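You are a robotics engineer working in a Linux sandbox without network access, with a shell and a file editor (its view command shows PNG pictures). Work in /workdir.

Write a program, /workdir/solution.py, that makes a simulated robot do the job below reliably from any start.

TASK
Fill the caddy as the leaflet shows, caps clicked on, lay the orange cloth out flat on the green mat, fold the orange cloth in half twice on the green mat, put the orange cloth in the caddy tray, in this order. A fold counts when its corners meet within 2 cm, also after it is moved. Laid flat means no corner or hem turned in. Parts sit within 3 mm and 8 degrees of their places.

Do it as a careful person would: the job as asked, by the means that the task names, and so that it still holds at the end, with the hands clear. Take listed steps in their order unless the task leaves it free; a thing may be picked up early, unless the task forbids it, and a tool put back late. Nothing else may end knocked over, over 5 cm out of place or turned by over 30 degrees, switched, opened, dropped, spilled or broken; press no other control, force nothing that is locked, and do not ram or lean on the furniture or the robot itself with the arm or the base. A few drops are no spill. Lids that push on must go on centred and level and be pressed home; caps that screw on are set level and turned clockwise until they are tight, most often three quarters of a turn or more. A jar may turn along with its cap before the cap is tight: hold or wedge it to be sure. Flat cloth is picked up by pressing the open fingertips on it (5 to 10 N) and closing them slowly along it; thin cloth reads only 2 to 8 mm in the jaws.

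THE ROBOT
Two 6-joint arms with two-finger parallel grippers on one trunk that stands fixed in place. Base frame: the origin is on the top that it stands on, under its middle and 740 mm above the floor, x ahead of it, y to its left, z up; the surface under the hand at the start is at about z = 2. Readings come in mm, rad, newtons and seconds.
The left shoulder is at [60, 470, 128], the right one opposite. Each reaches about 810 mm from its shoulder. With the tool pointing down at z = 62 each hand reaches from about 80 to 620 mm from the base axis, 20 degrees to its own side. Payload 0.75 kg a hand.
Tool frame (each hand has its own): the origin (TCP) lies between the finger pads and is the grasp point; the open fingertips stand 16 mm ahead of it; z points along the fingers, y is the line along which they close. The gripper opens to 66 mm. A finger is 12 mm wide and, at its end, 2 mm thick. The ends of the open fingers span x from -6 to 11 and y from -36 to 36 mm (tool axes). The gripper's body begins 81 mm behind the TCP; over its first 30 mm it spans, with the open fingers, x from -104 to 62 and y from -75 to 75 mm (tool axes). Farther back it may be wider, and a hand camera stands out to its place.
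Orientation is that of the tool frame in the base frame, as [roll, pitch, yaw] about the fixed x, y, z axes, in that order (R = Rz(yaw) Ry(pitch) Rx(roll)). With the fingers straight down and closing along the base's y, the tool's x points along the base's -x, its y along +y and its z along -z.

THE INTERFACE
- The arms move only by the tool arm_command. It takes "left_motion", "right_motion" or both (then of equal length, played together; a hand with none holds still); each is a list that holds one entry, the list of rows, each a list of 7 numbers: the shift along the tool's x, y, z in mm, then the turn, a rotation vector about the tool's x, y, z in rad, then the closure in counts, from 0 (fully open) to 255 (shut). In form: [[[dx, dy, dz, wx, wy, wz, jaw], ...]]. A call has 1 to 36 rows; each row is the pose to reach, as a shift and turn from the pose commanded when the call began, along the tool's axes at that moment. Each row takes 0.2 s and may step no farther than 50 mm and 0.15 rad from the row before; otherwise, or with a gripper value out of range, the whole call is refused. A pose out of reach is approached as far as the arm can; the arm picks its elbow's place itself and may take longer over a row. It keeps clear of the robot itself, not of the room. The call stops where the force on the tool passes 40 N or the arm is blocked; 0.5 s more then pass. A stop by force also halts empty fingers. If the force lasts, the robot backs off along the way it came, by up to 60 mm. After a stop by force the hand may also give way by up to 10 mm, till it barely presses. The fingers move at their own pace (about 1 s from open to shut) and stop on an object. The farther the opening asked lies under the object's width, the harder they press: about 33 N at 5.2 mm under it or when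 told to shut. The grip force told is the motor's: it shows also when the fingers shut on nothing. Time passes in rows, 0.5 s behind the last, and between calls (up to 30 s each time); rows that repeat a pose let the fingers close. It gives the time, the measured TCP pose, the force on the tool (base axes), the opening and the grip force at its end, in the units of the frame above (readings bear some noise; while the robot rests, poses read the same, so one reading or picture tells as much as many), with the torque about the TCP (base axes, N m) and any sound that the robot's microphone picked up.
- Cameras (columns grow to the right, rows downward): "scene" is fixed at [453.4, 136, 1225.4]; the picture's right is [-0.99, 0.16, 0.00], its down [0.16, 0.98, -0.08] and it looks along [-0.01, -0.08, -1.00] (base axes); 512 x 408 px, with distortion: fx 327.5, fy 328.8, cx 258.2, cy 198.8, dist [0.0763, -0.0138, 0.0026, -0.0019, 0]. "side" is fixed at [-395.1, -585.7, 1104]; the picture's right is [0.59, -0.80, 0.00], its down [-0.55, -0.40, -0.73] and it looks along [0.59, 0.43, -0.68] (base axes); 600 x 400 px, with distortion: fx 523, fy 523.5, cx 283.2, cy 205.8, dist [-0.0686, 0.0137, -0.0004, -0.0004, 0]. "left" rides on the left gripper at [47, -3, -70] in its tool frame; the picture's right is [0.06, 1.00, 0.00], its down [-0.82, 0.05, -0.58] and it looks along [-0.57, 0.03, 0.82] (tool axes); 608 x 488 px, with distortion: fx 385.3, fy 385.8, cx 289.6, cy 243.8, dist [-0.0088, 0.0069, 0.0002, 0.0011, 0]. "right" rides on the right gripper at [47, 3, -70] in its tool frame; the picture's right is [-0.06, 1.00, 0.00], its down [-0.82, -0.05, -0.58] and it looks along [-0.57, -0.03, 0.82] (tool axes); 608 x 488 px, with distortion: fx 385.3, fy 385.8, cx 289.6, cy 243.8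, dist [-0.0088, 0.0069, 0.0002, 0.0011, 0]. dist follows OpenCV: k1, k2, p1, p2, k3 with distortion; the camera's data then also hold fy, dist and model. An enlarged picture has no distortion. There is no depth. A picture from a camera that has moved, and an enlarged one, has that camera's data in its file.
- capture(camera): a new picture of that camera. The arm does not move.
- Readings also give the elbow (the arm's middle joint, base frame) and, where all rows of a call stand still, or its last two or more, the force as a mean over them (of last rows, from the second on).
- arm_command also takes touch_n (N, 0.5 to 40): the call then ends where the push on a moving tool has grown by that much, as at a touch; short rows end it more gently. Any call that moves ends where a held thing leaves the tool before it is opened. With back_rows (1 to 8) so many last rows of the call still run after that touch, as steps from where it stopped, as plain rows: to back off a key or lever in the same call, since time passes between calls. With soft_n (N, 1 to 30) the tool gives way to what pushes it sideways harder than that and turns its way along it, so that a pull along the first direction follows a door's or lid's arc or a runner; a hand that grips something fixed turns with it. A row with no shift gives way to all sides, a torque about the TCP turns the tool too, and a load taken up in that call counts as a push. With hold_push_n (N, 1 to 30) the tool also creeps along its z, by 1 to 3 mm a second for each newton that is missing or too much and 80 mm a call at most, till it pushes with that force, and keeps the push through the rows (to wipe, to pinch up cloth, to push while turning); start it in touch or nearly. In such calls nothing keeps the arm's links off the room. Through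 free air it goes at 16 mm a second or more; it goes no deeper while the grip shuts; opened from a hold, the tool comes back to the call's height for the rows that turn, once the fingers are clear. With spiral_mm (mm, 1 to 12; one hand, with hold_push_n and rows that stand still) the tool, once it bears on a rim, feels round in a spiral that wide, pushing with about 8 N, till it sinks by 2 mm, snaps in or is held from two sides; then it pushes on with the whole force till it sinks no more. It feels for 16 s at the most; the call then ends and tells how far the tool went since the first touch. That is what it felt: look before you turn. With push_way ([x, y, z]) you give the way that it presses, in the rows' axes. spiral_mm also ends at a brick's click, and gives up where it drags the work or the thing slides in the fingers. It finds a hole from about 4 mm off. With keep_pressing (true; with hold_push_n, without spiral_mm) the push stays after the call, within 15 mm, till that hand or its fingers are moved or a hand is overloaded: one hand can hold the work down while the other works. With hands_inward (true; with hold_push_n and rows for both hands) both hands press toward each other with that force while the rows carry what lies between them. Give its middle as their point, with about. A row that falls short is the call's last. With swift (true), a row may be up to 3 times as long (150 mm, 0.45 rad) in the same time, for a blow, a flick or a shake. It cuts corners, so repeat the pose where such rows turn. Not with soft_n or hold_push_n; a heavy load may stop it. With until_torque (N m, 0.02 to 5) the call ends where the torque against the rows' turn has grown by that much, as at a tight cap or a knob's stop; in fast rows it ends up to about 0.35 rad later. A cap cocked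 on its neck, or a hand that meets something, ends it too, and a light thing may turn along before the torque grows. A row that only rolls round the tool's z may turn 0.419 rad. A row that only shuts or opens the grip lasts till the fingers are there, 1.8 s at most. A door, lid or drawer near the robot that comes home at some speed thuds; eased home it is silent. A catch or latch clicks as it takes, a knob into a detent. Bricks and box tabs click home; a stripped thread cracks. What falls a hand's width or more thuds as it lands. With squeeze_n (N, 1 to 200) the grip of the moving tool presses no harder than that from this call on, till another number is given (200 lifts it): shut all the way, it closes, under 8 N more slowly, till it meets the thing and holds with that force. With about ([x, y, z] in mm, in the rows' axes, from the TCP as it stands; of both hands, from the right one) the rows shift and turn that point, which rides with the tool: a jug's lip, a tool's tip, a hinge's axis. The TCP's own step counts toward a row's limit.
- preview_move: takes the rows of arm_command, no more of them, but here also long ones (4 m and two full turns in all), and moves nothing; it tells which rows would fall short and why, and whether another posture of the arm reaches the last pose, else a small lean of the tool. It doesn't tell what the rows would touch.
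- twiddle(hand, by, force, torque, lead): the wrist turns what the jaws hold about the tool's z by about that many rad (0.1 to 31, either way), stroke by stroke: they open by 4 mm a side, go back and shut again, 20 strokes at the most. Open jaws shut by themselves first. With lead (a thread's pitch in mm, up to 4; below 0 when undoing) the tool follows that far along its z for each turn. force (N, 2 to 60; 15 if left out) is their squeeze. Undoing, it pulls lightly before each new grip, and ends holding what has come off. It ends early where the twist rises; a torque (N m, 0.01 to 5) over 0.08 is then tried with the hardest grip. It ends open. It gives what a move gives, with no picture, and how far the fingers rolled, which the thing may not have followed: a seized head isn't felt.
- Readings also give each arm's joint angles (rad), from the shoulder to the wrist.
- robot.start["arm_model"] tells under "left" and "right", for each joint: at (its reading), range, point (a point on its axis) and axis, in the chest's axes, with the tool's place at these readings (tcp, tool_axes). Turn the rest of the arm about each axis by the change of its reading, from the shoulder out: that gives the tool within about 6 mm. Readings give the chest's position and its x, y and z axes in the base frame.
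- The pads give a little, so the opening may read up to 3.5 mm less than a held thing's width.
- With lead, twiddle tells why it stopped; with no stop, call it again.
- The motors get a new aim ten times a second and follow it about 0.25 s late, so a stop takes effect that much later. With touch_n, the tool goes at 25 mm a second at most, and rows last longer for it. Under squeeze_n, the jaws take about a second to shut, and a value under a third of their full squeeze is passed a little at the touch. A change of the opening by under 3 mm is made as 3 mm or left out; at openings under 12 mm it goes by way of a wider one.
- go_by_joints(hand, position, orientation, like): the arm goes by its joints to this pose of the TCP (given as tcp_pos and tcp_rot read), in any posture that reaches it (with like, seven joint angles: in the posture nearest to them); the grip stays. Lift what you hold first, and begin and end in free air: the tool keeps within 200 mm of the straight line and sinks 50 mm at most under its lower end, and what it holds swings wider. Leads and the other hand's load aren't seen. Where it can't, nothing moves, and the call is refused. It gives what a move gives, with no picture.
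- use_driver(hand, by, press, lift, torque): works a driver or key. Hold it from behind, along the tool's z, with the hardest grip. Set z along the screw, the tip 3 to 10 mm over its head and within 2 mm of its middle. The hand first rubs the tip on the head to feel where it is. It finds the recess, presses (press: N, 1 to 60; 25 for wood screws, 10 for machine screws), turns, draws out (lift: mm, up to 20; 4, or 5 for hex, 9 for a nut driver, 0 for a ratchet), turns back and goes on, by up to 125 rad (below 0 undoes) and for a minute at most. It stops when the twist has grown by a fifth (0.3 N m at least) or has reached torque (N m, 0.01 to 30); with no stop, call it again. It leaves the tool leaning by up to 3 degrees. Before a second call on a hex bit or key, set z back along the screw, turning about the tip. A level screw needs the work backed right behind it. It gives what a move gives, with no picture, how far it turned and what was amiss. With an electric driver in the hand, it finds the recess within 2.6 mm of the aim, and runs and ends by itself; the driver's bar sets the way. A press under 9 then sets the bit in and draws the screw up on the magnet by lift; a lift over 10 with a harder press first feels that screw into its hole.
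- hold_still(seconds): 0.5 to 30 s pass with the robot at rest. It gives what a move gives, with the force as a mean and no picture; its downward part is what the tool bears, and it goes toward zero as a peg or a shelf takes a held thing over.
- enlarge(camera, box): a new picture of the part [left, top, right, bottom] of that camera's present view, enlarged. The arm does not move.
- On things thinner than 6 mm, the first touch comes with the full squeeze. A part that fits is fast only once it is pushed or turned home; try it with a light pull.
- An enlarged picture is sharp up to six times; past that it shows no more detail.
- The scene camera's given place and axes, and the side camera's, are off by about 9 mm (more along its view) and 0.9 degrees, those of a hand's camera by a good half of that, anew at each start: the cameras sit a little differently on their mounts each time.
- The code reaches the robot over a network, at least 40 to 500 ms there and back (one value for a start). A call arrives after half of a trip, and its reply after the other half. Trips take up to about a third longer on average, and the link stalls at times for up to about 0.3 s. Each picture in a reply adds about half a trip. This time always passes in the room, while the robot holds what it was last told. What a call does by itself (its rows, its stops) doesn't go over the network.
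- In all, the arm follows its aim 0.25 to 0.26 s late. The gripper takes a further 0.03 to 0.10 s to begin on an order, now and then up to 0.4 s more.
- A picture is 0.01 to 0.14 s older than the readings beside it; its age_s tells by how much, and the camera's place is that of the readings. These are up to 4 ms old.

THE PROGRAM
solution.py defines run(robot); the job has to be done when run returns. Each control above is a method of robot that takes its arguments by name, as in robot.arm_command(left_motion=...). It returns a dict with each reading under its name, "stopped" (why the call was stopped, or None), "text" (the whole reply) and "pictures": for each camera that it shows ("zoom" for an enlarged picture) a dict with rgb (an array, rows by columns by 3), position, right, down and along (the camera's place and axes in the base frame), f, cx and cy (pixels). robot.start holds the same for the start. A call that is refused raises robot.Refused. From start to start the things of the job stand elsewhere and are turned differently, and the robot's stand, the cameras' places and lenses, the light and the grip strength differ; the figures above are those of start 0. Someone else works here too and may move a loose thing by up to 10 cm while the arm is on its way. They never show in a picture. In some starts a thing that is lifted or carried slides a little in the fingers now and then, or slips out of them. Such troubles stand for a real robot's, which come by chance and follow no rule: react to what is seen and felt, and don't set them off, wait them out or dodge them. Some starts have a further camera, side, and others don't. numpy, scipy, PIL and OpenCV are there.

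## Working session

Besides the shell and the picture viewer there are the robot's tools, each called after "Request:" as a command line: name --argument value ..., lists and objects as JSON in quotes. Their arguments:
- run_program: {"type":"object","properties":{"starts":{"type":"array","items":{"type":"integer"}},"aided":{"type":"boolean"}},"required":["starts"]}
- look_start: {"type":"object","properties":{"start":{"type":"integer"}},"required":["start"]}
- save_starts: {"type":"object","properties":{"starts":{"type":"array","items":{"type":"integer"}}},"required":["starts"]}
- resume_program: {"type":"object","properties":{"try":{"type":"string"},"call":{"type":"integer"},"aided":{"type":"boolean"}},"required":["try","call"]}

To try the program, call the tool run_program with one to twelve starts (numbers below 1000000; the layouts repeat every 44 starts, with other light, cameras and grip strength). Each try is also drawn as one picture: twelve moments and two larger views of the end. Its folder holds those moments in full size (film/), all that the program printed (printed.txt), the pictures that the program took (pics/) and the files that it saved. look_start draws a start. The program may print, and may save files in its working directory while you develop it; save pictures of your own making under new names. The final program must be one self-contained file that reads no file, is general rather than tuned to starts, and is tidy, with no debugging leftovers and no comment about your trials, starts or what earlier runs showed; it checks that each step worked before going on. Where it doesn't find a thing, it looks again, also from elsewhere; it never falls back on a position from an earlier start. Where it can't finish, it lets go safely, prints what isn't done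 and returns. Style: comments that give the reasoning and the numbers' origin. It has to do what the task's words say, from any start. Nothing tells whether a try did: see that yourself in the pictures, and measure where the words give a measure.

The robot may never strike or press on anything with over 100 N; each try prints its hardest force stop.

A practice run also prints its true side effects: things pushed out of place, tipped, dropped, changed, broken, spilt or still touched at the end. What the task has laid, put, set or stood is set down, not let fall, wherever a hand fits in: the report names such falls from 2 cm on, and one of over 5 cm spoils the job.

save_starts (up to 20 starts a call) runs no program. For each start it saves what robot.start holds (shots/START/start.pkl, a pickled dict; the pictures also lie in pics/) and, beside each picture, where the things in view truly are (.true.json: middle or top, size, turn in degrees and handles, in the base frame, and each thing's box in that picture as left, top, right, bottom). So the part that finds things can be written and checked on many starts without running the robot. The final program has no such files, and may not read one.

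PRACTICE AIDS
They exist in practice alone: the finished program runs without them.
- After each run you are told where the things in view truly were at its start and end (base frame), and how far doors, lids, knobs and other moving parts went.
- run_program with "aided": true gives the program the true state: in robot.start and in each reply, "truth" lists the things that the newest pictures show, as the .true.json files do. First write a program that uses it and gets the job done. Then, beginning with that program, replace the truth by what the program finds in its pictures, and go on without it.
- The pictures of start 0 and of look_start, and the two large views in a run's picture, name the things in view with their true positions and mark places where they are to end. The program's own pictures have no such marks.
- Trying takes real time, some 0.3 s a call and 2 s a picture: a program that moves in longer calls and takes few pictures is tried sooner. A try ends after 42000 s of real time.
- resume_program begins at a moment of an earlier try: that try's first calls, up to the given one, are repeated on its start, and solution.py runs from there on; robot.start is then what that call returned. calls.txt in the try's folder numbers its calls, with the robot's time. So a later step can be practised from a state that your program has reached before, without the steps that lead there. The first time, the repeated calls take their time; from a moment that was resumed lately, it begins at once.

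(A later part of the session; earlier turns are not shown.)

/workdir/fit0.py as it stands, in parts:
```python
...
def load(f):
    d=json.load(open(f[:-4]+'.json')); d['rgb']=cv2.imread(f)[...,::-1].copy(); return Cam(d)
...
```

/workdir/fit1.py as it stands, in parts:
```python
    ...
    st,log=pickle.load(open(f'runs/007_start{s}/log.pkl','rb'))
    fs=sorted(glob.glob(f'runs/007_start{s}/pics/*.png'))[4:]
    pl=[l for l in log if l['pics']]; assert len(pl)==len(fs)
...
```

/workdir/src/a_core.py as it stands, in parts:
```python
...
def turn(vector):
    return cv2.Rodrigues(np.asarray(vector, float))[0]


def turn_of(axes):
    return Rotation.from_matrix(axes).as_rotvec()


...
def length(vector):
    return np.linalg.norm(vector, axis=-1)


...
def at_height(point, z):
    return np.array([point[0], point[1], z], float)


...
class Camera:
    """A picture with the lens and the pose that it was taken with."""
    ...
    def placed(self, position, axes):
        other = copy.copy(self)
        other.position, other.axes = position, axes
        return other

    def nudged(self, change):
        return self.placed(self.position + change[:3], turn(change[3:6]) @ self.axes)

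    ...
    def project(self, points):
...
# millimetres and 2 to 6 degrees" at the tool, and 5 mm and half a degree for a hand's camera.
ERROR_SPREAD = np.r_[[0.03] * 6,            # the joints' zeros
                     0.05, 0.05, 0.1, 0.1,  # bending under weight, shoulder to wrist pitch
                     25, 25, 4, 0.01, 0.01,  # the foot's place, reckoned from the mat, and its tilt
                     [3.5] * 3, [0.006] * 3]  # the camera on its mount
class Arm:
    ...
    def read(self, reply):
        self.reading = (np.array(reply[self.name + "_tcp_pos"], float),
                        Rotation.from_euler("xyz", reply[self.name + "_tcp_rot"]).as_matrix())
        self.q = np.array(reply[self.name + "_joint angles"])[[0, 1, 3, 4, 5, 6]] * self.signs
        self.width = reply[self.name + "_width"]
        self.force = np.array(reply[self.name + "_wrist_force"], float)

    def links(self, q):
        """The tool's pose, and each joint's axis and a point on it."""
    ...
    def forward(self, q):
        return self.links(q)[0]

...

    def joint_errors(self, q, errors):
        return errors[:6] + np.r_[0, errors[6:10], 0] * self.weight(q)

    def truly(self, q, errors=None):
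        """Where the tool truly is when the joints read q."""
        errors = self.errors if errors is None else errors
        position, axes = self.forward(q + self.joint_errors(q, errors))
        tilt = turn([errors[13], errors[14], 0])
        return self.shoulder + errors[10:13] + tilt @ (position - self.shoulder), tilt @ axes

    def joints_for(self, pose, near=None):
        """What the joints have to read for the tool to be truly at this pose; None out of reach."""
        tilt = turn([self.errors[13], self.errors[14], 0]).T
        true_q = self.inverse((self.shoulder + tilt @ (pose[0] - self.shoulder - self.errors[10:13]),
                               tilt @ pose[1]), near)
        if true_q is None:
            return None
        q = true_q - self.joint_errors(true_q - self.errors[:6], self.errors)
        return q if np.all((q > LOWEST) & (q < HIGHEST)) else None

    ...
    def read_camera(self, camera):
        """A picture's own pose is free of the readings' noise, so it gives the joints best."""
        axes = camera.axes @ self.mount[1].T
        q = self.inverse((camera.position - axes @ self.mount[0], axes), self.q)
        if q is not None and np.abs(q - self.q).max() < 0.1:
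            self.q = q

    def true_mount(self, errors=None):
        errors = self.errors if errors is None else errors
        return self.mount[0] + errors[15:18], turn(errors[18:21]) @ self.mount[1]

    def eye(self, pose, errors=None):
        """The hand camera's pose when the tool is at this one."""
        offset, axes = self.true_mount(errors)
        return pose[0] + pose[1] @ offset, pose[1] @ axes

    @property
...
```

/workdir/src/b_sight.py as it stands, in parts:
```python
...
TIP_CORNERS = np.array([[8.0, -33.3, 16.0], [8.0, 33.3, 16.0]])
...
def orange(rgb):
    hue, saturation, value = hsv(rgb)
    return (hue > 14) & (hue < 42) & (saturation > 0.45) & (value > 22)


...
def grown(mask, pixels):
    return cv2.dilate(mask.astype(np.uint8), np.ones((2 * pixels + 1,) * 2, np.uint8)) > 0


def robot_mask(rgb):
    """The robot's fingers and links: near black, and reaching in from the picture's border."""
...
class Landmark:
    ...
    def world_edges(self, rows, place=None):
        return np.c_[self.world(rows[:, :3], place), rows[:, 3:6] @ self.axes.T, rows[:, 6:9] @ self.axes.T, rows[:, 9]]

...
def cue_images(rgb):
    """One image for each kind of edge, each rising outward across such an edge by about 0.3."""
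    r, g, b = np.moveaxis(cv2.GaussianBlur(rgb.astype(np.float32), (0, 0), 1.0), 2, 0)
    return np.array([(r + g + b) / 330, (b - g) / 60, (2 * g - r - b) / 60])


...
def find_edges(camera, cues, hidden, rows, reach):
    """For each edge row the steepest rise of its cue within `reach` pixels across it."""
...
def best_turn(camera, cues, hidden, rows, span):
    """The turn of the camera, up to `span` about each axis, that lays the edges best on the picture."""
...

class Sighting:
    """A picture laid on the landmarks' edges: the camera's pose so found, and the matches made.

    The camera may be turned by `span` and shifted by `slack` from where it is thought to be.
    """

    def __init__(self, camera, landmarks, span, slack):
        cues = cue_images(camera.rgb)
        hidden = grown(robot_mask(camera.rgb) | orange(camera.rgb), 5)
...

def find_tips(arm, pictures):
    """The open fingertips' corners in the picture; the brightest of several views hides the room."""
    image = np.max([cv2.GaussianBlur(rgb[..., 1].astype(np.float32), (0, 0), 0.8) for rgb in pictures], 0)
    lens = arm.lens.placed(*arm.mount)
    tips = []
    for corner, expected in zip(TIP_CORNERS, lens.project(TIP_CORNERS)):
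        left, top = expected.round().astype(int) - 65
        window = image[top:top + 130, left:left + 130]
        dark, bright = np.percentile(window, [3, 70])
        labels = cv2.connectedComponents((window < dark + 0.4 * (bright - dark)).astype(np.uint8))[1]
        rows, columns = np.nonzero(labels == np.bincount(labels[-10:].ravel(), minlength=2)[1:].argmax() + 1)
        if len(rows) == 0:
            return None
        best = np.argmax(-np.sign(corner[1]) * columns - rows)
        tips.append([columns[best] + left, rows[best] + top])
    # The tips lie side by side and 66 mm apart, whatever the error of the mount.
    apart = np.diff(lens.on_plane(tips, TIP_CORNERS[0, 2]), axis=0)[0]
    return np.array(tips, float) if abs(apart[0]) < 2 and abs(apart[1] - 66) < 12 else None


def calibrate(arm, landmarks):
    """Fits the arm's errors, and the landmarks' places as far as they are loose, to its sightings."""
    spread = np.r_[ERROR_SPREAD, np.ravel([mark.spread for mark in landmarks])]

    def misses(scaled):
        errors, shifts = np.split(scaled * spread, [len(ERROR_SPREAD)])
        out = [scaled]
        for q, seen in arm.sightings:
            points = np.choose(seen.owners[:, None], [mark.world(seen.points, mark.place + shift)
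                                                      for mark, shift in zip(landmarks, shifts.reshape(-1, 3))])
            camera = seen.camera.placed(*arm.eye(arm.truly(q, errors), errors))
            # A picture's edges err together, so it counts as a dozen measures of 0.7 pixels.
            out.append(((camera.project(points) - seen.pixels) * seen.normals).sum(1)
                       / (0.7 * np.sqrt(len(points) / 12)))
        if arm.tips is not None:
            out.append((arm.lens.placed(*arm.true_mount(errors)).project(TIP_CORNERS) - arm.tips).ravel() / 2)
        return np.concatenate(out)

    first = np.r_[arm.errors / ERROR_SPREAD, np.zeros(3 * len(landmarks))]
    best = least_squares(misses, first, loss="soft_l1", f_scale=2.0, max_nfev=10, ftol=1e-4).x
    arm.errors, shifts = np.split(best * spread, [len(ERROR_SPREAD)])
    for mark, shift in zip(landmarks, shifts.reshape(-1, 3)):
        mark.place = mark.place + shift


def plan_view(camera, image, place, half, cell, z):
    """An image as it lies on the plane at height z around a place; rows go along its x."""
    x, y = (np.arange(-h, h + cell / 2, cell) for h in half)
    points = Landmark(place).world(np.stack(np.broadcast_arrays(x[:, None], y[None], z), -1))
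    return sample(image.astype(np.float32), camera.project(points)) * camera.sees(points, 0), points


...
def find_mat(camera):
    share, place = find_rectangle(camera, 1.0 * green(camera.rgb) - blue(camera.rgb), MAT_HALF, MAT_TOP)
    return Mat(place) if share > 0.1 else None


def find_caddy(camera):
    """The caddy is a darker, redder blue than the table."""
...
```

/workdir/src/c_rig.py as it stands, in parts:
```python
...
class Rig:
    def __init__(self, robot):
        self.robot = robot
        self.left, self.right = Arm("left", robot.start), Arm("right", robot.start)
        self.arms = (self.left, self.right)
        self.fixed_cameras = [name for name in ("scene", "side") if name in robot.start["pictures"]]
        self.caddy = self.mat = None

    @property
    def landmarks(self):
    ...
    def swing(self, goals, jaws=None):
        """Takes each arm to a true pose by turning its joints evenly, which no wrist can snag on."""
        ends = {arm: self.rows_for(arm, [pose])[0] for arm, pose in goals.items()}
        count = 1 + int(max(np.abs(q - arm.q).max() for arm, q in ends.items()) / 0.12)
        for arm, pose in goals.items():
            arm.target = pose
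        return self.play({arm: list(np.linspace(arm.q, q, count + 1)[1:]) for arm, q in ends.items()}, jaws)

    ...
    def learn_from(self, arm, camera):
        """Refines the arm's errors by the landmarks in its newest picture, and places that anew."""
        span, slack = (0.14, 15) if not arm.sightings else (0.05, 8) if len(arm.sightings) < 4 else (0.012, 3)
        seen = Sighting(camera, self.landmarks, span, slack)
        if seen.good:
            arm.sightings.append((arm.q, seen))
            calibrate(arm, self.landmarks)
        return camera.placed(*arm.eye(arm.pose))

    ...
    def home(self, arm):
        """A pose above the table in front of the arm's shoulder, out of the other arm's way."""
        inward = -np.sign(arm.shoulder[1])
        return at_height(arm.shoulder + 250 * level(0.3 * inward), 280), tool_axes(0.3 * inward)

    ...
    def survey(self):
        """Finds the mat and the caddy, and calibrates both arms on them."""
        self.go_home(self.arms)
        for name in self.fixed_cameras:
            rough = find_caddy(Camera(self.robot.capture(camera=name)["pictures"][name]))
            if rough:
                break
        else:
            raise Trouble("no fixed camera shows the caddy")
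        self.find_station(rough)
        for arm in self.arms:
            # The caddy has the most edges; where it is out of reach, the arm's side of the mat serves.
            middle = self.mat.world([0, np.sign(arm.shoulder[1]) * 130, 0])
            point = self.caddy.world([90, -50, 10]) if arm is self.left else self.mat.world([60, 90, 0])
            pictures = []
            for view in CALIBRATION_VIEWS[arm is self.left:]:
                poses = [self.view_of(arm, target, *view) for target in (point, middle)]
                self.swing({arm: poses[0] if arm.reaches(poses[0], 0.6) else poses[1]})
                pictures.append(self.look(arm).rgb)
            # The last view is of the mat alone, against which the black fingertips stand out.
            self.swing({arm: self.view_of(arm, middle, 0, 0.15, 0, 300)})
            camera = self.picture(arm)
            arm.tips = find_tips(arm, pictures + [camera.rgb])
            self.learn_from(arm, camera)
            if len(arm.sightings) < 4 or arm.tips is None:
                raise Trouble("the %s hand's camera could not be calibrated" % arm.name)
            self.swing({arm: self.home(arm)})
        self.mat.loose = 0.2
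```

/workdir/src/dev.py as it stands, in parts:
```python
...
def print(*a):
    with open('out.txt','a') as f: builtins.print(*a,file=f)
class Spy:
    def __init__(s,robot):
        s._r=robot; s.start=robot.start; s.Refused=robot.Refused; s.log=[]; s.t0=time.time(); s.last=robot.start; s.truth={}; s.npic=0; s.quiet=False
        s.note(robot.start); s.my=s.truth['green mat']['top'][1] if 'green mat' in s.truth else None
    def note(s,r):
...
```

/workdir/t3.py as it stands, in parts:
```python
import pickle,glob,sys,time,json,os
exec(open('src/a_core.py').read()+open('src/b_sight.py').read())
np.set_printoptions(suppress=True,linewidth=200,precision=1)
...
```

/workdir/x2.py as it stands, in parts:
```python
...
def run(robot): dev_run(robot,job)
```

```bash
cd /workdir && cat runs/008_start3/out.txt | cut -c1-230
```

```text
  #1 t=0.9 w=2 l n=1 jaw=0 p=[291.4 750.8 262.8] err=[-0.3 -0.   0. ] F=[-1.8, -0.9, -1.6] wd=65.9 
  #1 t=0.9 w=2 r n=1 jaw=0 p=[341.8 -80.9 239.5] err=[-0.9 -0.6 -0.5] F=[-6.4, -7.9, -3.5] wd=65.9 
  #2 t=3.8 w=8 l n=10 jaw=0 p=[298.1 395.2 280.6] err=[-0.7 -0.9  0.6] F=[4.3, -0.1, 2.9] wd=65.9 
  #2 t=3.8 w=8 r n=10 jaw=0 p=[ 300.4 -395.6  281. ] err=[1.6 0.5 1. ] F=[3.7, 1.3, 1.6] wd=65.9 
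  #4 t=6.2 w=15 l n=3 jaw=0 p=[289.7 313.6 305.6] err=[ 1.   0.6 -1.1] F=[-3.7, 3.4, -4.7] wd=65.9 
  #5 sight left n=427 share=1.00 tip moved [ 2.7 11.5 -2.4] rot 2.84
  #6 t=13.1 w=38 l n=7 jaw=0 p=[317.2 277.1 163.5] err=[ 2.  -0.7 -0.2] F=[2.4, -0.8, 3.1] wd=65.9 
  #7 sight left n=292 share=0.98 tip moved [ 3.4  1.6 -0.3] rot 0.77
  #8 t=17.3 w=47 l n=13 jaw=0 p=[425.4 308.5 181.8] err=[ 0.3 -0.8  3.5] F=[-6.4, 2.2, -1.8] wd=65.9 
  #9 sight left n=274 share=0.96 tip moved [-2.6  4.1 -1.2] rot 0.48
  #10 t=21.0 w=54 l n=10 jaw=0 p=[309.1 322.4 129. ] err=[-0.6 -0.1 -0.6] F=[4.1, -1.9, 1.3] wd=65.9 
  #11 sight left n=309 share=0.98 tip moved [-0.5 -1.5 -1. ] rot 0.36
  #12 t=23.7 w=61 l n=5 jaw=0 p=[367.3 321.  147.6] err=[-1.   0.   0.1] F=[-5.4, 1.9, -2.6] wd=65.9 
  #13 sight left n=316 share=0.98 tip moved [-0.  -0.5  0.3] rot 0.40
  #14 t=27.7 w=69 l n=12 jaw=0 p=[385.2 228.6 180.1] err=[-0.3 -1.   1.7] F=[-5.0, 5.5, -2.7] wd=65.9 
  #15 sight left n=179 share=0.86 tip moved [0.7 0.5 0.1] rot 0.22
  #16 t=32.6 w=78 l n=17 jaw=0 p=[317.5 182.2 190.7] err=[ 0.3 -1.1 -1.2] F=[5.0, -5.0, 2.7] wd=65.9 
  #17 sight left n=243 share=1.00 tip moved [-1.8  1.2  0.1] rot 0.28
  #18 t=35.8 w=85 l n=7 jaw=0 p=[296.8 397.1 280.4] err=[-2.   1.   0.4] F=[3.5, -1.9, 3.1] wd=65.9 
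  #19 t=37.4 w=87 r n=4 jaw=0 p=[ 313.4 -223.5  297.9] err=[-0.1  1.3  1.2] F=[-3.2, -4.5, -4.1] wd=65.9 
  #20 sight right n=152 share=0.71 tip moved [71.2 45.9 -0.5] rot 11.37
  #21 t=42.0 w=98 r n=7 jaw=0 p=[406.1 -47.1 155.2] err=[-1.6 -1.2  0.6] F=[-0.5, 0.7, 2.6] wd=65.9 
  #22 sight right n=243 share=0.90 tip moved [-22.2 -20.   -0.3] rot 6.27
  #23 t=46.2 w=106 r n=12 jaw=0 p=[ 344.4 -140.5  169.8] err=[-0.5  0.6  1.4] F=[5.2, 4.2, 0.0] wd=65.9 
  #24 no sighting right
  #25 t=50.9 w=116 r n=16 jaw=0 p=[366.  -46.1 123.8] err=[ 2.2 -0.4  4.2] F=[0.6, 0.0, 2.9] wd=65.9 
  #26 sight right n=178 share=0.93 tip moved [-12.7  -4.9   4. ] rot 2.86
  #27 t=53.8 w=123 r n=6 jaw=0 p=[371.2  12.5 136.7] err=[-1.7 -0.2 -0.2] F=[-3.8, -6.9, -0.7] wd=65.9 
  #28 no sighting right
  #29 t=57.7 w=130 r n=12 jaw=0 p=[ 402.7 -210.7  168.5] err=[ 1.2 -0.9  0.2] F=[5.2, 3.9, 1.0] wd=65.9 
  #30 sight right n=220 share=0.98 tip moved [-7.4 -4.5  1.5] rot 1.79
  #31 t=61.4 w=138 r n=9 jaw=0 p=[ 323.3 -219.6  192.5] err=[0.8 0.1 0.7] F=[5.1, 3.3, 1.7] wd=65.9 
  #32 sight right n=128 share=1.00 tip moved [ 0.5 -0.5 -3.9] rot 0.38
  #33 t=64.1 w=144 r n=5 jaw=0 p=[ 297.8 -394.9  282.3] err=[-1.   1.2  2.3] F=[-0.7, 0.3, -3.6] wd=65.9 
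mat [391.3 -13.4   2.3] caddy in mat [-33.5 315.    0. ] -0.07968298895774126
[ 1.9 -0.1 -0.6 -0.9 -0.8  1.4 -0.1 -0.1  0.3  0.6 -0.5  0.4 -0.9  0.5  1.5 -0.1 -0.8  0.6 -0.1 -0.6  0. ] [161. 163. 443. 180.] 
 [[-5.2 -7.3 -9.  -3.  -6.9 -5. ]
 [ 0.   0.   0.   0.   0.   0. ]
 [ 7.3 10.8 12.3  5.6  5.2  7.3]]
[ 2.2 -1.2 -0.1 -3.2 -1.1  0.4  0.3  1.1 -0.2 -0.6  1.3  0.8  0.9 -2.4  0.5 -1.3 -0.4  0.  -0.2  1.4  0.3] [154. 165. 436. 147.] 
 [[-11.9  -7.5  -7.8   2.5  -6.4 -10.3]
 [  0.    0.    0.    0.    0.    0. ]
 [  4.7   9.5  13.2   3.5   7.3   8.1]]
  CLOTH start [[344, -376, 1], [393, -469, 4], [338, -424, 12], [424, -265, 1]] 0.24 47.0
  #34 t=65.3 w=147 r n=2 jaw=0 p=[ 339.8 -369.7  235.2] err=[ 0.9  2.3 -0.3] F=[-4.0, -1.8, -2.0] wd=65.9 
  #35 sight right n=66 share=1.00 tip moved [-0.4 -1.9 -1. ] rot 0.40
  CLOTH start [[344, -376, 1], [393, -469, 4], [338, -424, 12], [424, -265, 1]] 0.24 47.0
corner px [152.3 117.9]
inward [14.8 98.9  0. ]
VAR 1 across
  #36 t=69.4 w=155 r n=11 jaw=100 p=[ 395.8 -442.3  108. ] err=[-1.2 -1.2 -2. ] F=[0.9, -0.4, 2.3] wd=40.0 
  #38 t=71.2 w=162 r n=3 jaw=100 p=[ 395.3 -440.5   29.2] err=[-1.8  0.5 -0.8] F=[0.7, -1.0, 2.5] wd=40.0 
  #39 t=72.2 w=169 r n=1 jaw=100 p=[ 397.1 -441.6   29.9] err=[ 0.1 -0.6 -0.1] F=[-4.3, 0.3, 0.5] wd=40.0 
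pose [ 1.   0.6 29.5]
  #41 t=74.5 w=185 r n=7 jaw=100 p=[ 397.3 -441.9   22.6] err=[ 0.3 -0.9 17.6] F=[0.6, -0.4, 1.2] wd=40.0 {'touch_n': 4}
     TEXT 
touch [ 1.2  0.5 22.2]
  #43 t=76.8 w=211 r n=5 jaw=100 p=[ 400.1 -441.9   22.6] err= F=[-0.8, -0.7, 11.3] wd=40.6 {'hold_push_n': 6}
push [ 3.3  0.6 22.1]
time_s: 76.8
left_tcp_pos: [293.5, 384.7, 280.0]
left_tcp_rot: [3.113, -0.035, 2.848]
left_wrist_force: [1.1, 0.1, -0.6]
left_mean force: [0.86, -0.56, 0.38]
left_torque: [0.03, 0.02, 0.0]
left_width: 65.9
left_finger_force: 0.0
left_joint angles: [0.37, -0.328, 0.0, 1.737, -0.026, 1.77, 0.072]
left
  #45 t=80.0 w=247 r n=6 jaw=255 p=[ 400.4 -441.9   22.3] err= F=[-2.1, -0.6, 8.3] wd=2.2 {'hold_push_n': 6}
shut [ 3.6  0.7 21.8]
  CLOTH shut [[349, -382, 1], [400, -469, 21], [345, -431, 1], [416, -259, 1]] 0.24 43.0
  #47 t=81.8 w=264 r n=3 jaw=255 p=[ 395.8 -441.4   58.6] err=[-1.2 -0.4 -1.4] F=[0.3, -0.2, -4.0] wd=2.2 
  CLOTH lift [[351, -387, 1], [402, -468, 58], [343, -428, 1], [418, -258, 1]] 0.24 59.0
Traceback (most recent call last):
  File "solution.py", line 832, in dev_run
    try: job(rig)
         ~~~^^^^^
  File "solution.py", line 856, in job
    rig.move({a:[(at_height(P,200),R),(H,tool_axes(a.heading(H),0.1))]},rest=2); tcloth('hang'); print(a.pose[0])
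    ~~~~~~~~^^^^^^^^^^^^^^^^^^^^^^^^^^^^^^^^^^^^^^^^^^^^^^^^^^^^^^^^^^^^^^^^^^^
  File "solution.py", line 626, in move
    plans = {arm: self.rows_for(arm, poses[arm] + poses[arm][-1:] * rest) for arm in paths}
                  ~~~~~~~~~~~~~^^^^^^^^^^^^^^^^^^^^^^^^^^^^^^^^^^^^^^^^^^
  File "solution.py", line 608, in rows_for
    raise Trouble("the %s hand cannot reach %s" % (arm.name, pose[0].round()))
<run_path>.Trouble: the right hand cannot reach [ 290. -230.  430.]
```

```bash
cd /workdir && for s in 0 1 2 3 4 5 6 8 9 10 11 13; do echo "== $s $(grep -c 'no sight' runs/008_start$s/out.txt) $(grep -m1 'sight right' runs/008_start$s/out.txt | cut -d' ' -f6-) $(grep '^mat' runs/008_start$s/out.txt|cut -c1-60)"; grep -E "^VAR|^touch|^push|^shut|CLOTH lift" runs/008_start$s/out.txt | tr '\n' ' '; grep -E "jaw=255" runs/008_start$s/out.txt | grep -o "wd=[0-9.]*" | tr '\n' ' '; echo; done; python3 - <<'E'
import pickle,json
for s in (0,3,9,13,1):
    log=pickle.load(open(f'/workdir/runs/008_start{s}/log.pkl','rb')); last=None; o=[]
    for i,l in enumerate(log):
        for t in l.get('truth') or []:
            if t['name']=='caddy leaflet' and t['centre']!=last: last=t['centre']; o.append((i+1,last))
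    print(s,o)
E
```

```text
== 0 0 n=225 share=0.96 tip moved [ 37.  -14.   -2.2] rot 5.40 mat [398.4 -38.3   1.1] caddy in mat [-37.5 315.5   0. ] 1.1
VAR 0 along touch [ 0.9 -0.4 19.9] push [ 3.4 -0.4 19.5] shut [ 4.   0.7 20.2]   CLOTH lift [[373, -397, 1], [460, -475, 9], [411, -473, 57], [344, -265, 1]] 0.27 57.0 wd=1.4 wd=1.4 
== 1 0 n=143 share=1.00 tip moved [36.1  2.1 -1.4] rot 3.41 mat [391.2 -18.    3. ] caddy in mat [-38.3 315.3   0. ] 1.4
VAR 0 along touch [-0.7 -0.5 19.7] push [ 0.7 -0.1 19.9] shut [ 0.8 -0.1 19.6]   CLOTH lift [[329, -401, 1], [415, -443, 31], [353, -456, 15], [335, -284, 2]] 0.21 55.0 wd=1.7 wd=1.7 
== 2 1 n=254 share=0.89 tip moved [-23.5 -37.8  -1.7] rot 4.03 mat [346.5 -69.7  -2.1] caddy in mat [-38.  315.2   0. ] 0.9
VAR 1 across touch [-1.6 -1.6 19.2] push [-1.  -2.1 19.1] shut [-0.2 -1.9 18.9]   CLOTH lift [[218, -439, 1], [290, -493, 32], [228, -464, 43], [292, -307, 1]] 0.21 53.0 wd=2.2 wd=2.2 
== 3 2 n=152 share=0.71 tip moved [71.2 45.9 -0.5] rot 11.37 mat [391.3 -13.4   2.3] caddy in mat [-33.5 315.    0. ] -0.
VAR 1 across touch [ 1.2  0.5 22.2] push [ 3.3  0.6 22.1] shut [ 3.6  0.7 21.8]   CLOTH lift [[351, -387, 1], [402, -468, 58], [343, -428, 1], [418, -258, 1]] 0.24 59.0 wd=2.2 wd=2.2 
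== 4 1 n=240 share=0.87 tip moved [24.8 39.2  6.6] rot 3.93 mat [394.1  -9.4   3.8] caddy in mat [-37.7 316.4   0. ] 0.7
VAR 0 along touch [-2.2 -0.6 20.7] push [-0.5 -0.4 20.5] shut [ 1.   0.5 19.8]   CLOTH lift [[320, -402, 1], [403, -446, 25], [349, -456, 27], [333, -283, 3]] 0.22 58.0 wd=1.7 wd=1.7 
== 5 4 n=133 share=0.67 tip moved [ 33.2  44.5 -15.1] rot 8.23 mat [432.3   8.2   0.9] caddy in mat [-43.6 288.2   0. ] 0.2
VAR 1 across touch [ 2.5 -2.7 21.1] push [ 5.4 -2.3 20.6] shut [ 5.6 -1.8 20.4]   CLOTH lift [[424, -325, 1], [467, -407, 61], [431, -379, 34], [493, -248, 1]] 0.2 61.0 wd=2.3 wd=2.3 
== 6 0 n=176 share=0.98 tip moved [-24.5  36.   12.8] rot 9.91 mat [372.1 -14.5  -4.1] caddy in mat [-37.6 314.8   0. ] 0.7
VAR 0 along touch [-1.7 -0.8 18. ] push [-0.2 -0.8 17.8] shut [-0.3  1.2 17.8]   CLOTH lift [[303, -387, 1], [369, -427, 55], [318, -446, 27], [349, -314, 17]] 0.18 67.0 wd=2.9 wd=2.8 
== 8 0 n=191 share=0.97 tip moved [ 1.5 24.3  6.3] rot 3.08 mat [372.1 -14.4  -0.8] caddy in mat [-37.7 315.9   0. ] 0.8
VAR 1 across touch [ 2.4 -1.2 18.3] push [ 4.9 -1.2 18.5] shut [ 5.7 -2.1 18.3]   CLOTH lift [[315, -380, 1], [413, -428, 32], [349, -422, 25], [371, -267, 26]] 0.2 55.0 wd=1.8 wd=1.5 
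== 9 0 n=265 share=0.96 tip moved [-19.2   0.2   7.6] rot 3.57 mat [365.8 -45.5  -3.8] caddy in mat [-37.3 319.2   0. ] 0.3
VAR 0 along touch [-0.6  1.2 19.6] push [ 2.3  0.9 19.4] shut [ 2.8  2.4 19.2]   CLOTH lift [[294, -437, 1], [368, -505, 22], [324, -494, 23], [304, -324, 1]] 0.22 55.0 wd=1.7 wd=1.7 
== 10 0 n=284 share=0.96 tip moved [-41.   32.9   0.3] rot 5.93 mat [350.9 -65.5  -5.5] caddy in mat [-37.6 316.6   0. ] 1.0
VAR 1 across touch [ 0.7 -0.8 20.7] push [ 2.7 -1.6 19.9] shut [ 2.8 -2.2 19.4]   CLOTH lift [[236, -427, 1], [270, -523, 14], [213, -444, 35], [328, -329, 2]] 0.19 64.0 wd=2.0 wd=2.0 
== 11 0 n=199 share=0.99 tip moved [2.2 5.4 6.5] rot 4.63 mat [369.1 -31.6   0.1] caddy in mat [-38.2 314.3   0. ] 1.0
VAR 1 across touch [-0.9  0.5 20.4] push [-0.7  0.8 19.9] shut [-1.5 -0.4 20.3]   CLOTH lift [[331, -399, 1], [387, -459, 51], [350, -442, 36], [350, -259, 1]] 0.21 70.0 wd=3.0 wd=1.6 
== 13 0 n=156 share=1.00 tip moved [10.6 10.7  9.6] rot 2.00 mat [383.  -22.6   0.9] caddy in mat [-38.5 314.1   0. ] 1.3
VAR 0 along touch [-0.2  2.  20.1] push [ 2.6  2.6 19.3] shut [ 3.   7.  19.4]   CLOTH lift [[369, -403, 1], [458, -439, 31], [397, -451, 24], [327, -254, 1]] 0.24 66.0 wd=4.0 wd=4.0 
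0 [(4, [646.0, -275.0, 133.0])]
3 [(4, [649.0, -278.0, 133.0])]
9 [(4, [647.0, -276.0, 133.0])]
13 [(14, [646.0, -269.0, 133.0])]
1 [(4, [646.0, -285.0, 133.0])]
```

```bash
cd /workdir && python3 - <<'E'
p='src/b_sight.py'; s=open(p).read()
a=s.index('class Sighting'); b=s.index('def find_tips')
s=s[:a]+'''def slopes(function, values, steps):
    """The function's derivatives by each of its values, as columns."""
    base = function(values)
    return np.array([(function(values + step * one) - base) / step for one, step in zip(np.eye(len(values)), steps)]).T


class Sighting:
    """A picture laid on the landmarks' edges, and what that tells of the camera's pose and their places.

    The camera may be turned by `span` and shifted by `slack` from where it is thought to be.
    """

    def __init__(self, camera, landmarks, span, slack):
        cues = cue_images(camera.rgb)
        hidden = grown(robot_mask(camera.rgb) | orange(camera.rgb), 5)
        own = [mark.edges(camera.position) for mark in landmarks]
        spread = np.r_[[slack] * 3, [span + 0.01] * 3, np.ravel([mark.spread for mark in landmarks])]

        def edges(change):
            return np.vstack([mark.world_edges(rows, mark.place + shift)
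                              for mark, rows, shift in zip(landmarks, own, change[6:].reshape(-1, 3))])

        def misses(change):
            return ((camera.nudged(change).project(edges(change)[found, :3]) - pixels[found]) * normals[found]).sum(1)

        change = np.zeros(len(spread))
        if span > 0.015:
            change[3:6] = best_turn(camera, cues, hidden, edges(change), span)
        for reach in (14, 10, 7, 4, 3) if span > 0.015 else (7, 4, 3):
            shown, found, pixels, normals = find_edges(camera.nudged(change), cues, hidden, edges(change), reach)
            # The weak pull toward what was expected settles whatever few edges leave open.
            change = least_squares(lambda c: np.r_[misses(c), c / spread], change, loss="soft_l1",
                                   f_scale=reach / 6, x_scale=spread).x
        found[found] = np.abs(misses(change)) < 1.0
        self.camera, self.change = camera.nudged(change), change
        self.places = np.ravel([mark.place for mark in landmarks]) + change[6:]
        self.count, self.share = found.sum(), found.sum() / max(1, shown.sum())
        self.good = self.count >= 50 and self.share >= 0.7
        self.debug = (edges(change), shown, found, pixels)
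        if self.good:
            # The matches are boiled down to a few equations.  Neighbours err together, so each
            # counts as good to a pixel; and the arm's model fits any one pose to 0.3 mm and 1 mrad.
            rows = np.linalg.qr(np.c_[slopes(misses, change, spread * 1e-3), misses(change)], mode="r")[:-1]
            wobble = rows[:, :6] * np.repeat([0.3, 0.001], 3)
            self.equations = np.linalg.solve(np.linalg.cholesky(np.eye(len(rows)) + wobble @ wobble.T), rows)


'''+s[b:]
a=s.index('def calibrate'); b=s.index('def plan_view')
s=s[:a]+'''def calibrate(arms, landmarks, loose):
    """Fits the arms' errors to all their sightings, and the landmarks' places within `loose` mm."""
    size = len(ERROR_SPREAD)
    spread = np.r_[np.tile(ERROR_SPREAD, len(arms)), np.tile(loose * np.array([1, 1, 1 / 600]), len(landmarks))]
    expected = np.r_[np.zeros(size * len(arms)), np.ravel([mark.place for mark in landmarks])]
    for _ in range(6):
        places = np.ravel([mark.place for mark in landmarks])
        values = np.r_[np.ravel([arm.errors for arm in arms]), places]
        matrix, misses = [np.diag(1 / spread)], [(values - expected) / spread]
        for k, arm in enumerate(arms):
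            for q, seen in arm.sightings:
                position, axes = arm.eye(arm.truly(q))
                miss = seen.equations @ np.r_[position - seen.camera.position, turn_of(axes @ seen.camera.axes.T),
                                              places - seen.places, 1]
                rows = np.zeros((len(miss), len(values)))
                rows[:, k * size:(k + 1) * size] = seen.equations[:, :6] @ arm.eye_slopes(q)
                rows[:, -len(places):] = seen.equations[:, 6:-1]
                # A picture that disagrees with the others has locked on wrong edges: it counts less.
                weight = 1 / np.sqrt(1 + miss @ miss / 30)
                matrix.append(weight * rows)
                misses.append(weight * miss)
            if arm.tips is not None:
                def tip_misses(errors):
                    return (arm.lens.placed(*arm.true_mount(errors)).project(TIP_CORNERS) - arm.tips).ravel() / 2

                rows = np.zeros((4, len(values)))
                rows[:, k * size:(k + 1) * size] = slopes(tip_misses, arm.errors, ERROR_SPREAD * 1e-3)
                matrix.append(rows)
                misses.append(tip_misses(arm.errors))
        values = values - spread * np.linalg.lstsq(np.vstack(matrix) * spread, np.concatenate(misses), rcond=None)[0]
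        for k, arm in enumerate(arms):
            arm.errors = values[k * size:(k + 1) * size]
        for mark, place in zip(landmarks, values[-len(places):].reshape(-1, 3)):
            mark.place = place


'''+s[b:]
open(p,'w').write(s)
p='src/a_core.py'; s=open(p).read()
s=s.replace('''                     25, 25, 4, 0.01, 0.01,  # the foot's place, reckoned from the mat, and its tilt''','''                     4, 4, 4, 0.01, 0.01,   # the foot's place and tilt''')
s=s.replace("[0.03] * 6,            #","0.015, [0.03] * 5,     #")
s=s.replace('''    def joint_errors(self, q, errors):
        return errors[:6] + np.r_[0, errors[6:10], 0] * self.weight(q)

    def truly(self, q, errors=None):
        """Where the tool truly is when the joints read q."""
        errors = self.errors if errors is None else errors
        position, axes = self.forward(q + self.joint_errors(q, errors))
        tilt = turn([errors[13], errors[14], 0])
        return self.shoulder + errors[10:13] + tilt @ (position - self.shoulder), tilt @ axes
''','''    def joint_errors(self, q):
        return self.errors[:6] + np.r_[0, self.errors[6:10], 0] * self.weight(q)

    def truly(self, q):
        """Where the tool truly is when the joints read q."""
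        position, axes = self.forward(q + self.joint_errors(q))
        tilt = turn([self.errors[13], self.errors[14], 0])
        return self.shoulder + self.errors[10:13] + tilt @ (position - self.shoulder), tilt @ axes
''')
s=s.replace("self.joint_errors(true_q - self.errors[:6], self.errors)","self.joint_errors(true_q - self.errors[:6])")
s=s.replace('''    def eye(self, pose, errors=None):
        """The hand camera's pose when the tool is at this one."""
        offset, axes = self.true_mount(errors)
        return pose[0] + pose[1] @ offset, pose[1] @ axes
''','''    def eye(self, pose):
        """The hand camera's pose when the tool is at this one."""
        offset, axes = self.true_mount()
        return pose[0] + pose[1] @ offset, pose[1] @ axes

    def eye_slopes(self, q):
        """How the hand camera shifts and turns with each of the arm's errors, as columns."""
        pose, joint_axes, points = self.links(q + self.joint_errors(q))
        eye, none = self.eye(pose)[0], np.zeros((3, 3))
        joints = np.c_[np.cross(joint_axes, eye - points), joint_axes].T
        tilts = np.c_[np.cross([X, Y], eye - self.shoulder), [X, Y]].T
        return np.c_[joints, (joints * self.weight(q))[:, 1:5], np.r_[np.eye(3), none], tilts,
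                     np.r_[pose[1], none], np.r_[none, pose[1]]]
''')
open(p,'w').write(s)
p='src/c_rig.py'; s=open(p).read()
s=s.replace("calibrate(arm, self.landmarks)","calibrate(self.arms, self.landmarks, 0.01 if self.surveyed else 100)")
s=s.replace("        self.caddy = self.mat = None\n","        self.caddy = self.mat = None\n        self.surveyed = False\n")
s=s.replace("        self.mat.loose = 0.2\n","        self.surveyed = True\n")
s=s.replace("""            self.swing({arm: self.home(arm)})
""","""            self.swing({arm: self.home(arm)})
            self.mat.loose = 0.5
""")
open(p,'w').write(s)
E
cat > off.py <<'E'
# offline helpers
import pickle,glob,sys,time,json,os
exec(''.join(open(f).read() for f in sorted(glob.glob('/workdir/src/[a-z]_*.py'))))
np.set_printoptions(suppress=True,linewidth=200,precision=1)
def pic(f):
    d=json.load(open(f[:-4]+'.json')); d['rgb']=cv2.imread(f)[...,::-1].copy(); return d
class Fake:
    def __init__(s,run):
        st=int(run.split('start')[1]); s.start=pickle.load(open(f'/workdir/shots/{st%44}/start.pkl','rb')); s.log=pickle.load(open(run+'/log.pkl','rb'))
        s.files=[f for f in sorted(glob.glob(run+'/pics/*.png')) if not os.path.basename(f).startswith('000_')]
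        T=json.load(open(f'/workdir/shots/{st%44}/pics/000_scene.true.json')); T=T['things'] if isinstance(T,dict) else T
        s.my=[t for t in T if t['name']=='green mat'][0]['top'][1]
    def shots(s):
        last=s.start; k=0
        for n,l in enumerate(s.log):
            if l['call'] in('capture','enlarge'):
                yield n+1,l['kw']['camera'],l['call'],s.files[k],last,l; k+=1
            else: last=l
def overlay(seen):
    im=seen.camera.rgb[...,::-1].copy(); E,shown,found,px=seen.debug
    for u,s,f in zip(seen.camera.project(E[:,:3]),shown,found):
        if s: cv2.circle(im,tuple((u*8).astype(int).tolist()),8,(0,255,255) if f else (0,0,255),-1,cv2.LINE_AA,3)
    return im
def replay(run,upto=33,verbose=False):
    F=Fake(run); rig=Rig(F); pics={'left':[],'right':[]}; o=[]
    for n,cam,call,f,last,l in F.shots():
        if cam not in pics or call!='capture' or n>upto: continue
        arm=getattr(rig,cam); arm.read(last); c=Camera(pic(f)); arm.read_camera(c); c=c.placed(*arm.eye(arm.pose)); pics[cam].append(c.rgb)
        if not rig.mat:
            rig.caddy=find_caddy(c); seen=Sighting(c,[rig.caddy],0.1,25); rig.mat=find_mat(seen.camera); rig.mat.loose=8.
        if cam=='right': rig.mat.loose=.5
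        if len(pics[cam])==7: arm.tips=find_tips(arm,pics[cam])
        k=len(arm.sightings); rig.learn_from(arm,c)
        if len(arm.sightings)>k:
            s=arm.sightings[-1][1]; d=s.change[:3]+np.cross(s.change[3:6],arm.pose[0]-s.camera.position); o.append(f'{length(d):.1f}/{s.share:.2f}'.replace('/0.','/.').replace('/1.00',''))
        else: o.append('X')
    rig.surveyed=True
    if verbose: print(run[5:],' '.join(o),'\n    mat',(rig.mat.place-[374,F.my,0])*[1,1,57.3],'rel',rig.mat.own(at_height(rig.caddy.place,0))[:2],((rig.caddy.place[2]-rig.mat.place[2])*57.3).round(2))
    return F,rig
E
cat > t5.py <<'E'
from off import *
for r in sorted(glob.glob('runs/008_*')):
    F,rig=replay(r,verbose=True)
    if r.endswith('start0'): cv2.imwrite('v/f.png',np.hstack([overlay(rig.left.sightings[k][1]) for k in(0,6)]))
E
time python3 t5.py
```

```text
008_start0 19.0/.99 4.4/.98 4.6/.96 0.8/.98 1.1/.97 2.5/.86 3.1 16.8/.96 13.7/.78 2.1 9.6/.89 1.7/.96 7.7/.93 1.8/.97 
    mat [-7.   1.5 -0.1] rel [-37.4 322. ] 0.09
008_start1 10.7 3.8/.98 7.5/.96 1.1/.98 1.8/.97 4.9/.87 3.3 X 20.3/.82 5.3 16.6/.91 45.4/.98 12.2/.92 3.9 
    mat [1.9 1.6 0.3] rel [-37.7 322. ] 0.11
008_start10 19.6/.99 3.4/.97 7.6/.96 0.5/.98 1.3/.97 3.7/.92 1.1 29.4/.96 19.4/.88 1.0 12.2/.88 1.0/.96 6.0/.91 1.5/.97 
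    mat [ 1.4 -5.7 -1.2] rel [-37.1 322.1] -0.02
008_start11 11.0/.99 3.1/.97 7.4/.96 0.9/.98 0.6/.89 1.9 1.0 14.9/.97 14.4/.87 4.5 16.2/.95 1.0/.96 2.7/.87 2.7 
    mat [ 0.6  3.1 -0. ] rel [-37.4 320.6] 0.18
008_start13 12.7/.99 8.3/.98 4.9/.96 1.8/.98 1.1/.90 1.3 1.9 30.4/.99 8.4/.84 5.4 16.0/.90 1.5/.93 7.0/.91 1.8/.97 
    mat [6.  1.9 0.1] rel [-37.2 320.5] 0.1
008_start2 35.9/.99 3.4/.97 7.2/.95 1.8/.98 1.8/.95 3.5/.89 0.7 43.6/.99 10.7/.91 5.8 10.2/.84 2.0/.96 9.5/.86 1.3/.97 
    mat [-0.9  3.8  0.4] rel [-37.4 321.4] 0.13
008_start3 11.9 2.6/.98 3.2/.96 0.4/.98 1.6/.89 0.6 1.0 44.7/.77 13.6/.93 2.2 2.6/.92 1.9/.99 8.2/.98 1.7/.98 
    mat [ 8.1 -3.1 -0.1] rel [-37.1 320.8] 0.1
008_start4 9.1/.97 7.6/.96 7.2/.95 0.6/.97 1.6/.97 4.2/.82 1.5/.88 X 25.2/.74 1.1 25.6/.89 43.2/.86 17.4/.83 3.9/.98 
    mat [  2.6 -10.1  -1.8] rel [-37.2 324.8] 0.13
008_start5 44.5/.92 11.3/.96 6.2/.94 1.7/.95 1.5/.95 2.9/.83 2.8/.99 35.1/.99 28.7/.82 4.4 3.6 3.6/.95 7.4 1.5/.99 
    mat [-3.7  4.3  0.8] rel [-37.5 321.6] 0.16
008_start6 29.5/.99 2.9/.99 6.2/.95 0.9/.98 1.0/.89 1.0/.99 1.2/.99 X 32.4/.85 9.9 12.6/.95 38.4/.96 6.5/.89 1.6/.98 
    mat [ 7.9 -6.1 -0.7] rel [-37.3 320.5] 0.15
008_start8 18.3/.99 1.6/.98 1.2/.95 0.4/.97 0.3/.90 0.7/.97 1.8/.99 9.6/.97 4.9/.89 1.5 6.8/.89 0.6/.97 6.0/.87 1.0/.97 
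    mat [ 7.  -0.1  0. ] rel [-37.3 320.7] 0.1
008_start9 21.0/.99 6.9/.99 8.1/.95 2.4/.98 2.1/.90 1.4/.99 2.8 24.7/.96 8.3/.90 0.5 2.3/.93 0.2/.94 6.6/.89 0.8/.96 
    mat [-0.8 -0.7 -0.4] rel [-37.3 320.8] 0.13
real	1m56.261s
user	1m30.099s
sys	0m24.240s
```

```bash
cd /workdir && cat > t6.py <<'E'
from off import *
F,rig=replay('runs/008_start0',verbose=True)
ims=[overlay(s[1]) for s in rig.right.sightings[:4]]+[overlay(rig.left.sightings[k][1]) for k in(2,5)]
cv2.imwrite('v/f.png',np.vstack([np.hstack(ims[k:k+3]) for k in (0,3)]))
E
export OMP_NUM_THREADS=1 OPENBLAS_NUM_THREADS=1; time python3 t6.py
```

```text
008_start0 19.0/.99 4.4/.98 4.6/.96 0.8/.98 1.1/.97 2.5/.86 3.1 16.8/.96 13.7/.78 2.1 9.6/.89 1.7/.96 7.7/.93 1.8/.97 
    mat [-7.   1.5 -0.1] rel [-37.4 322. ] 0.09
real	0m10.281s
user	0m8.156s
sys	0m1.863s
```

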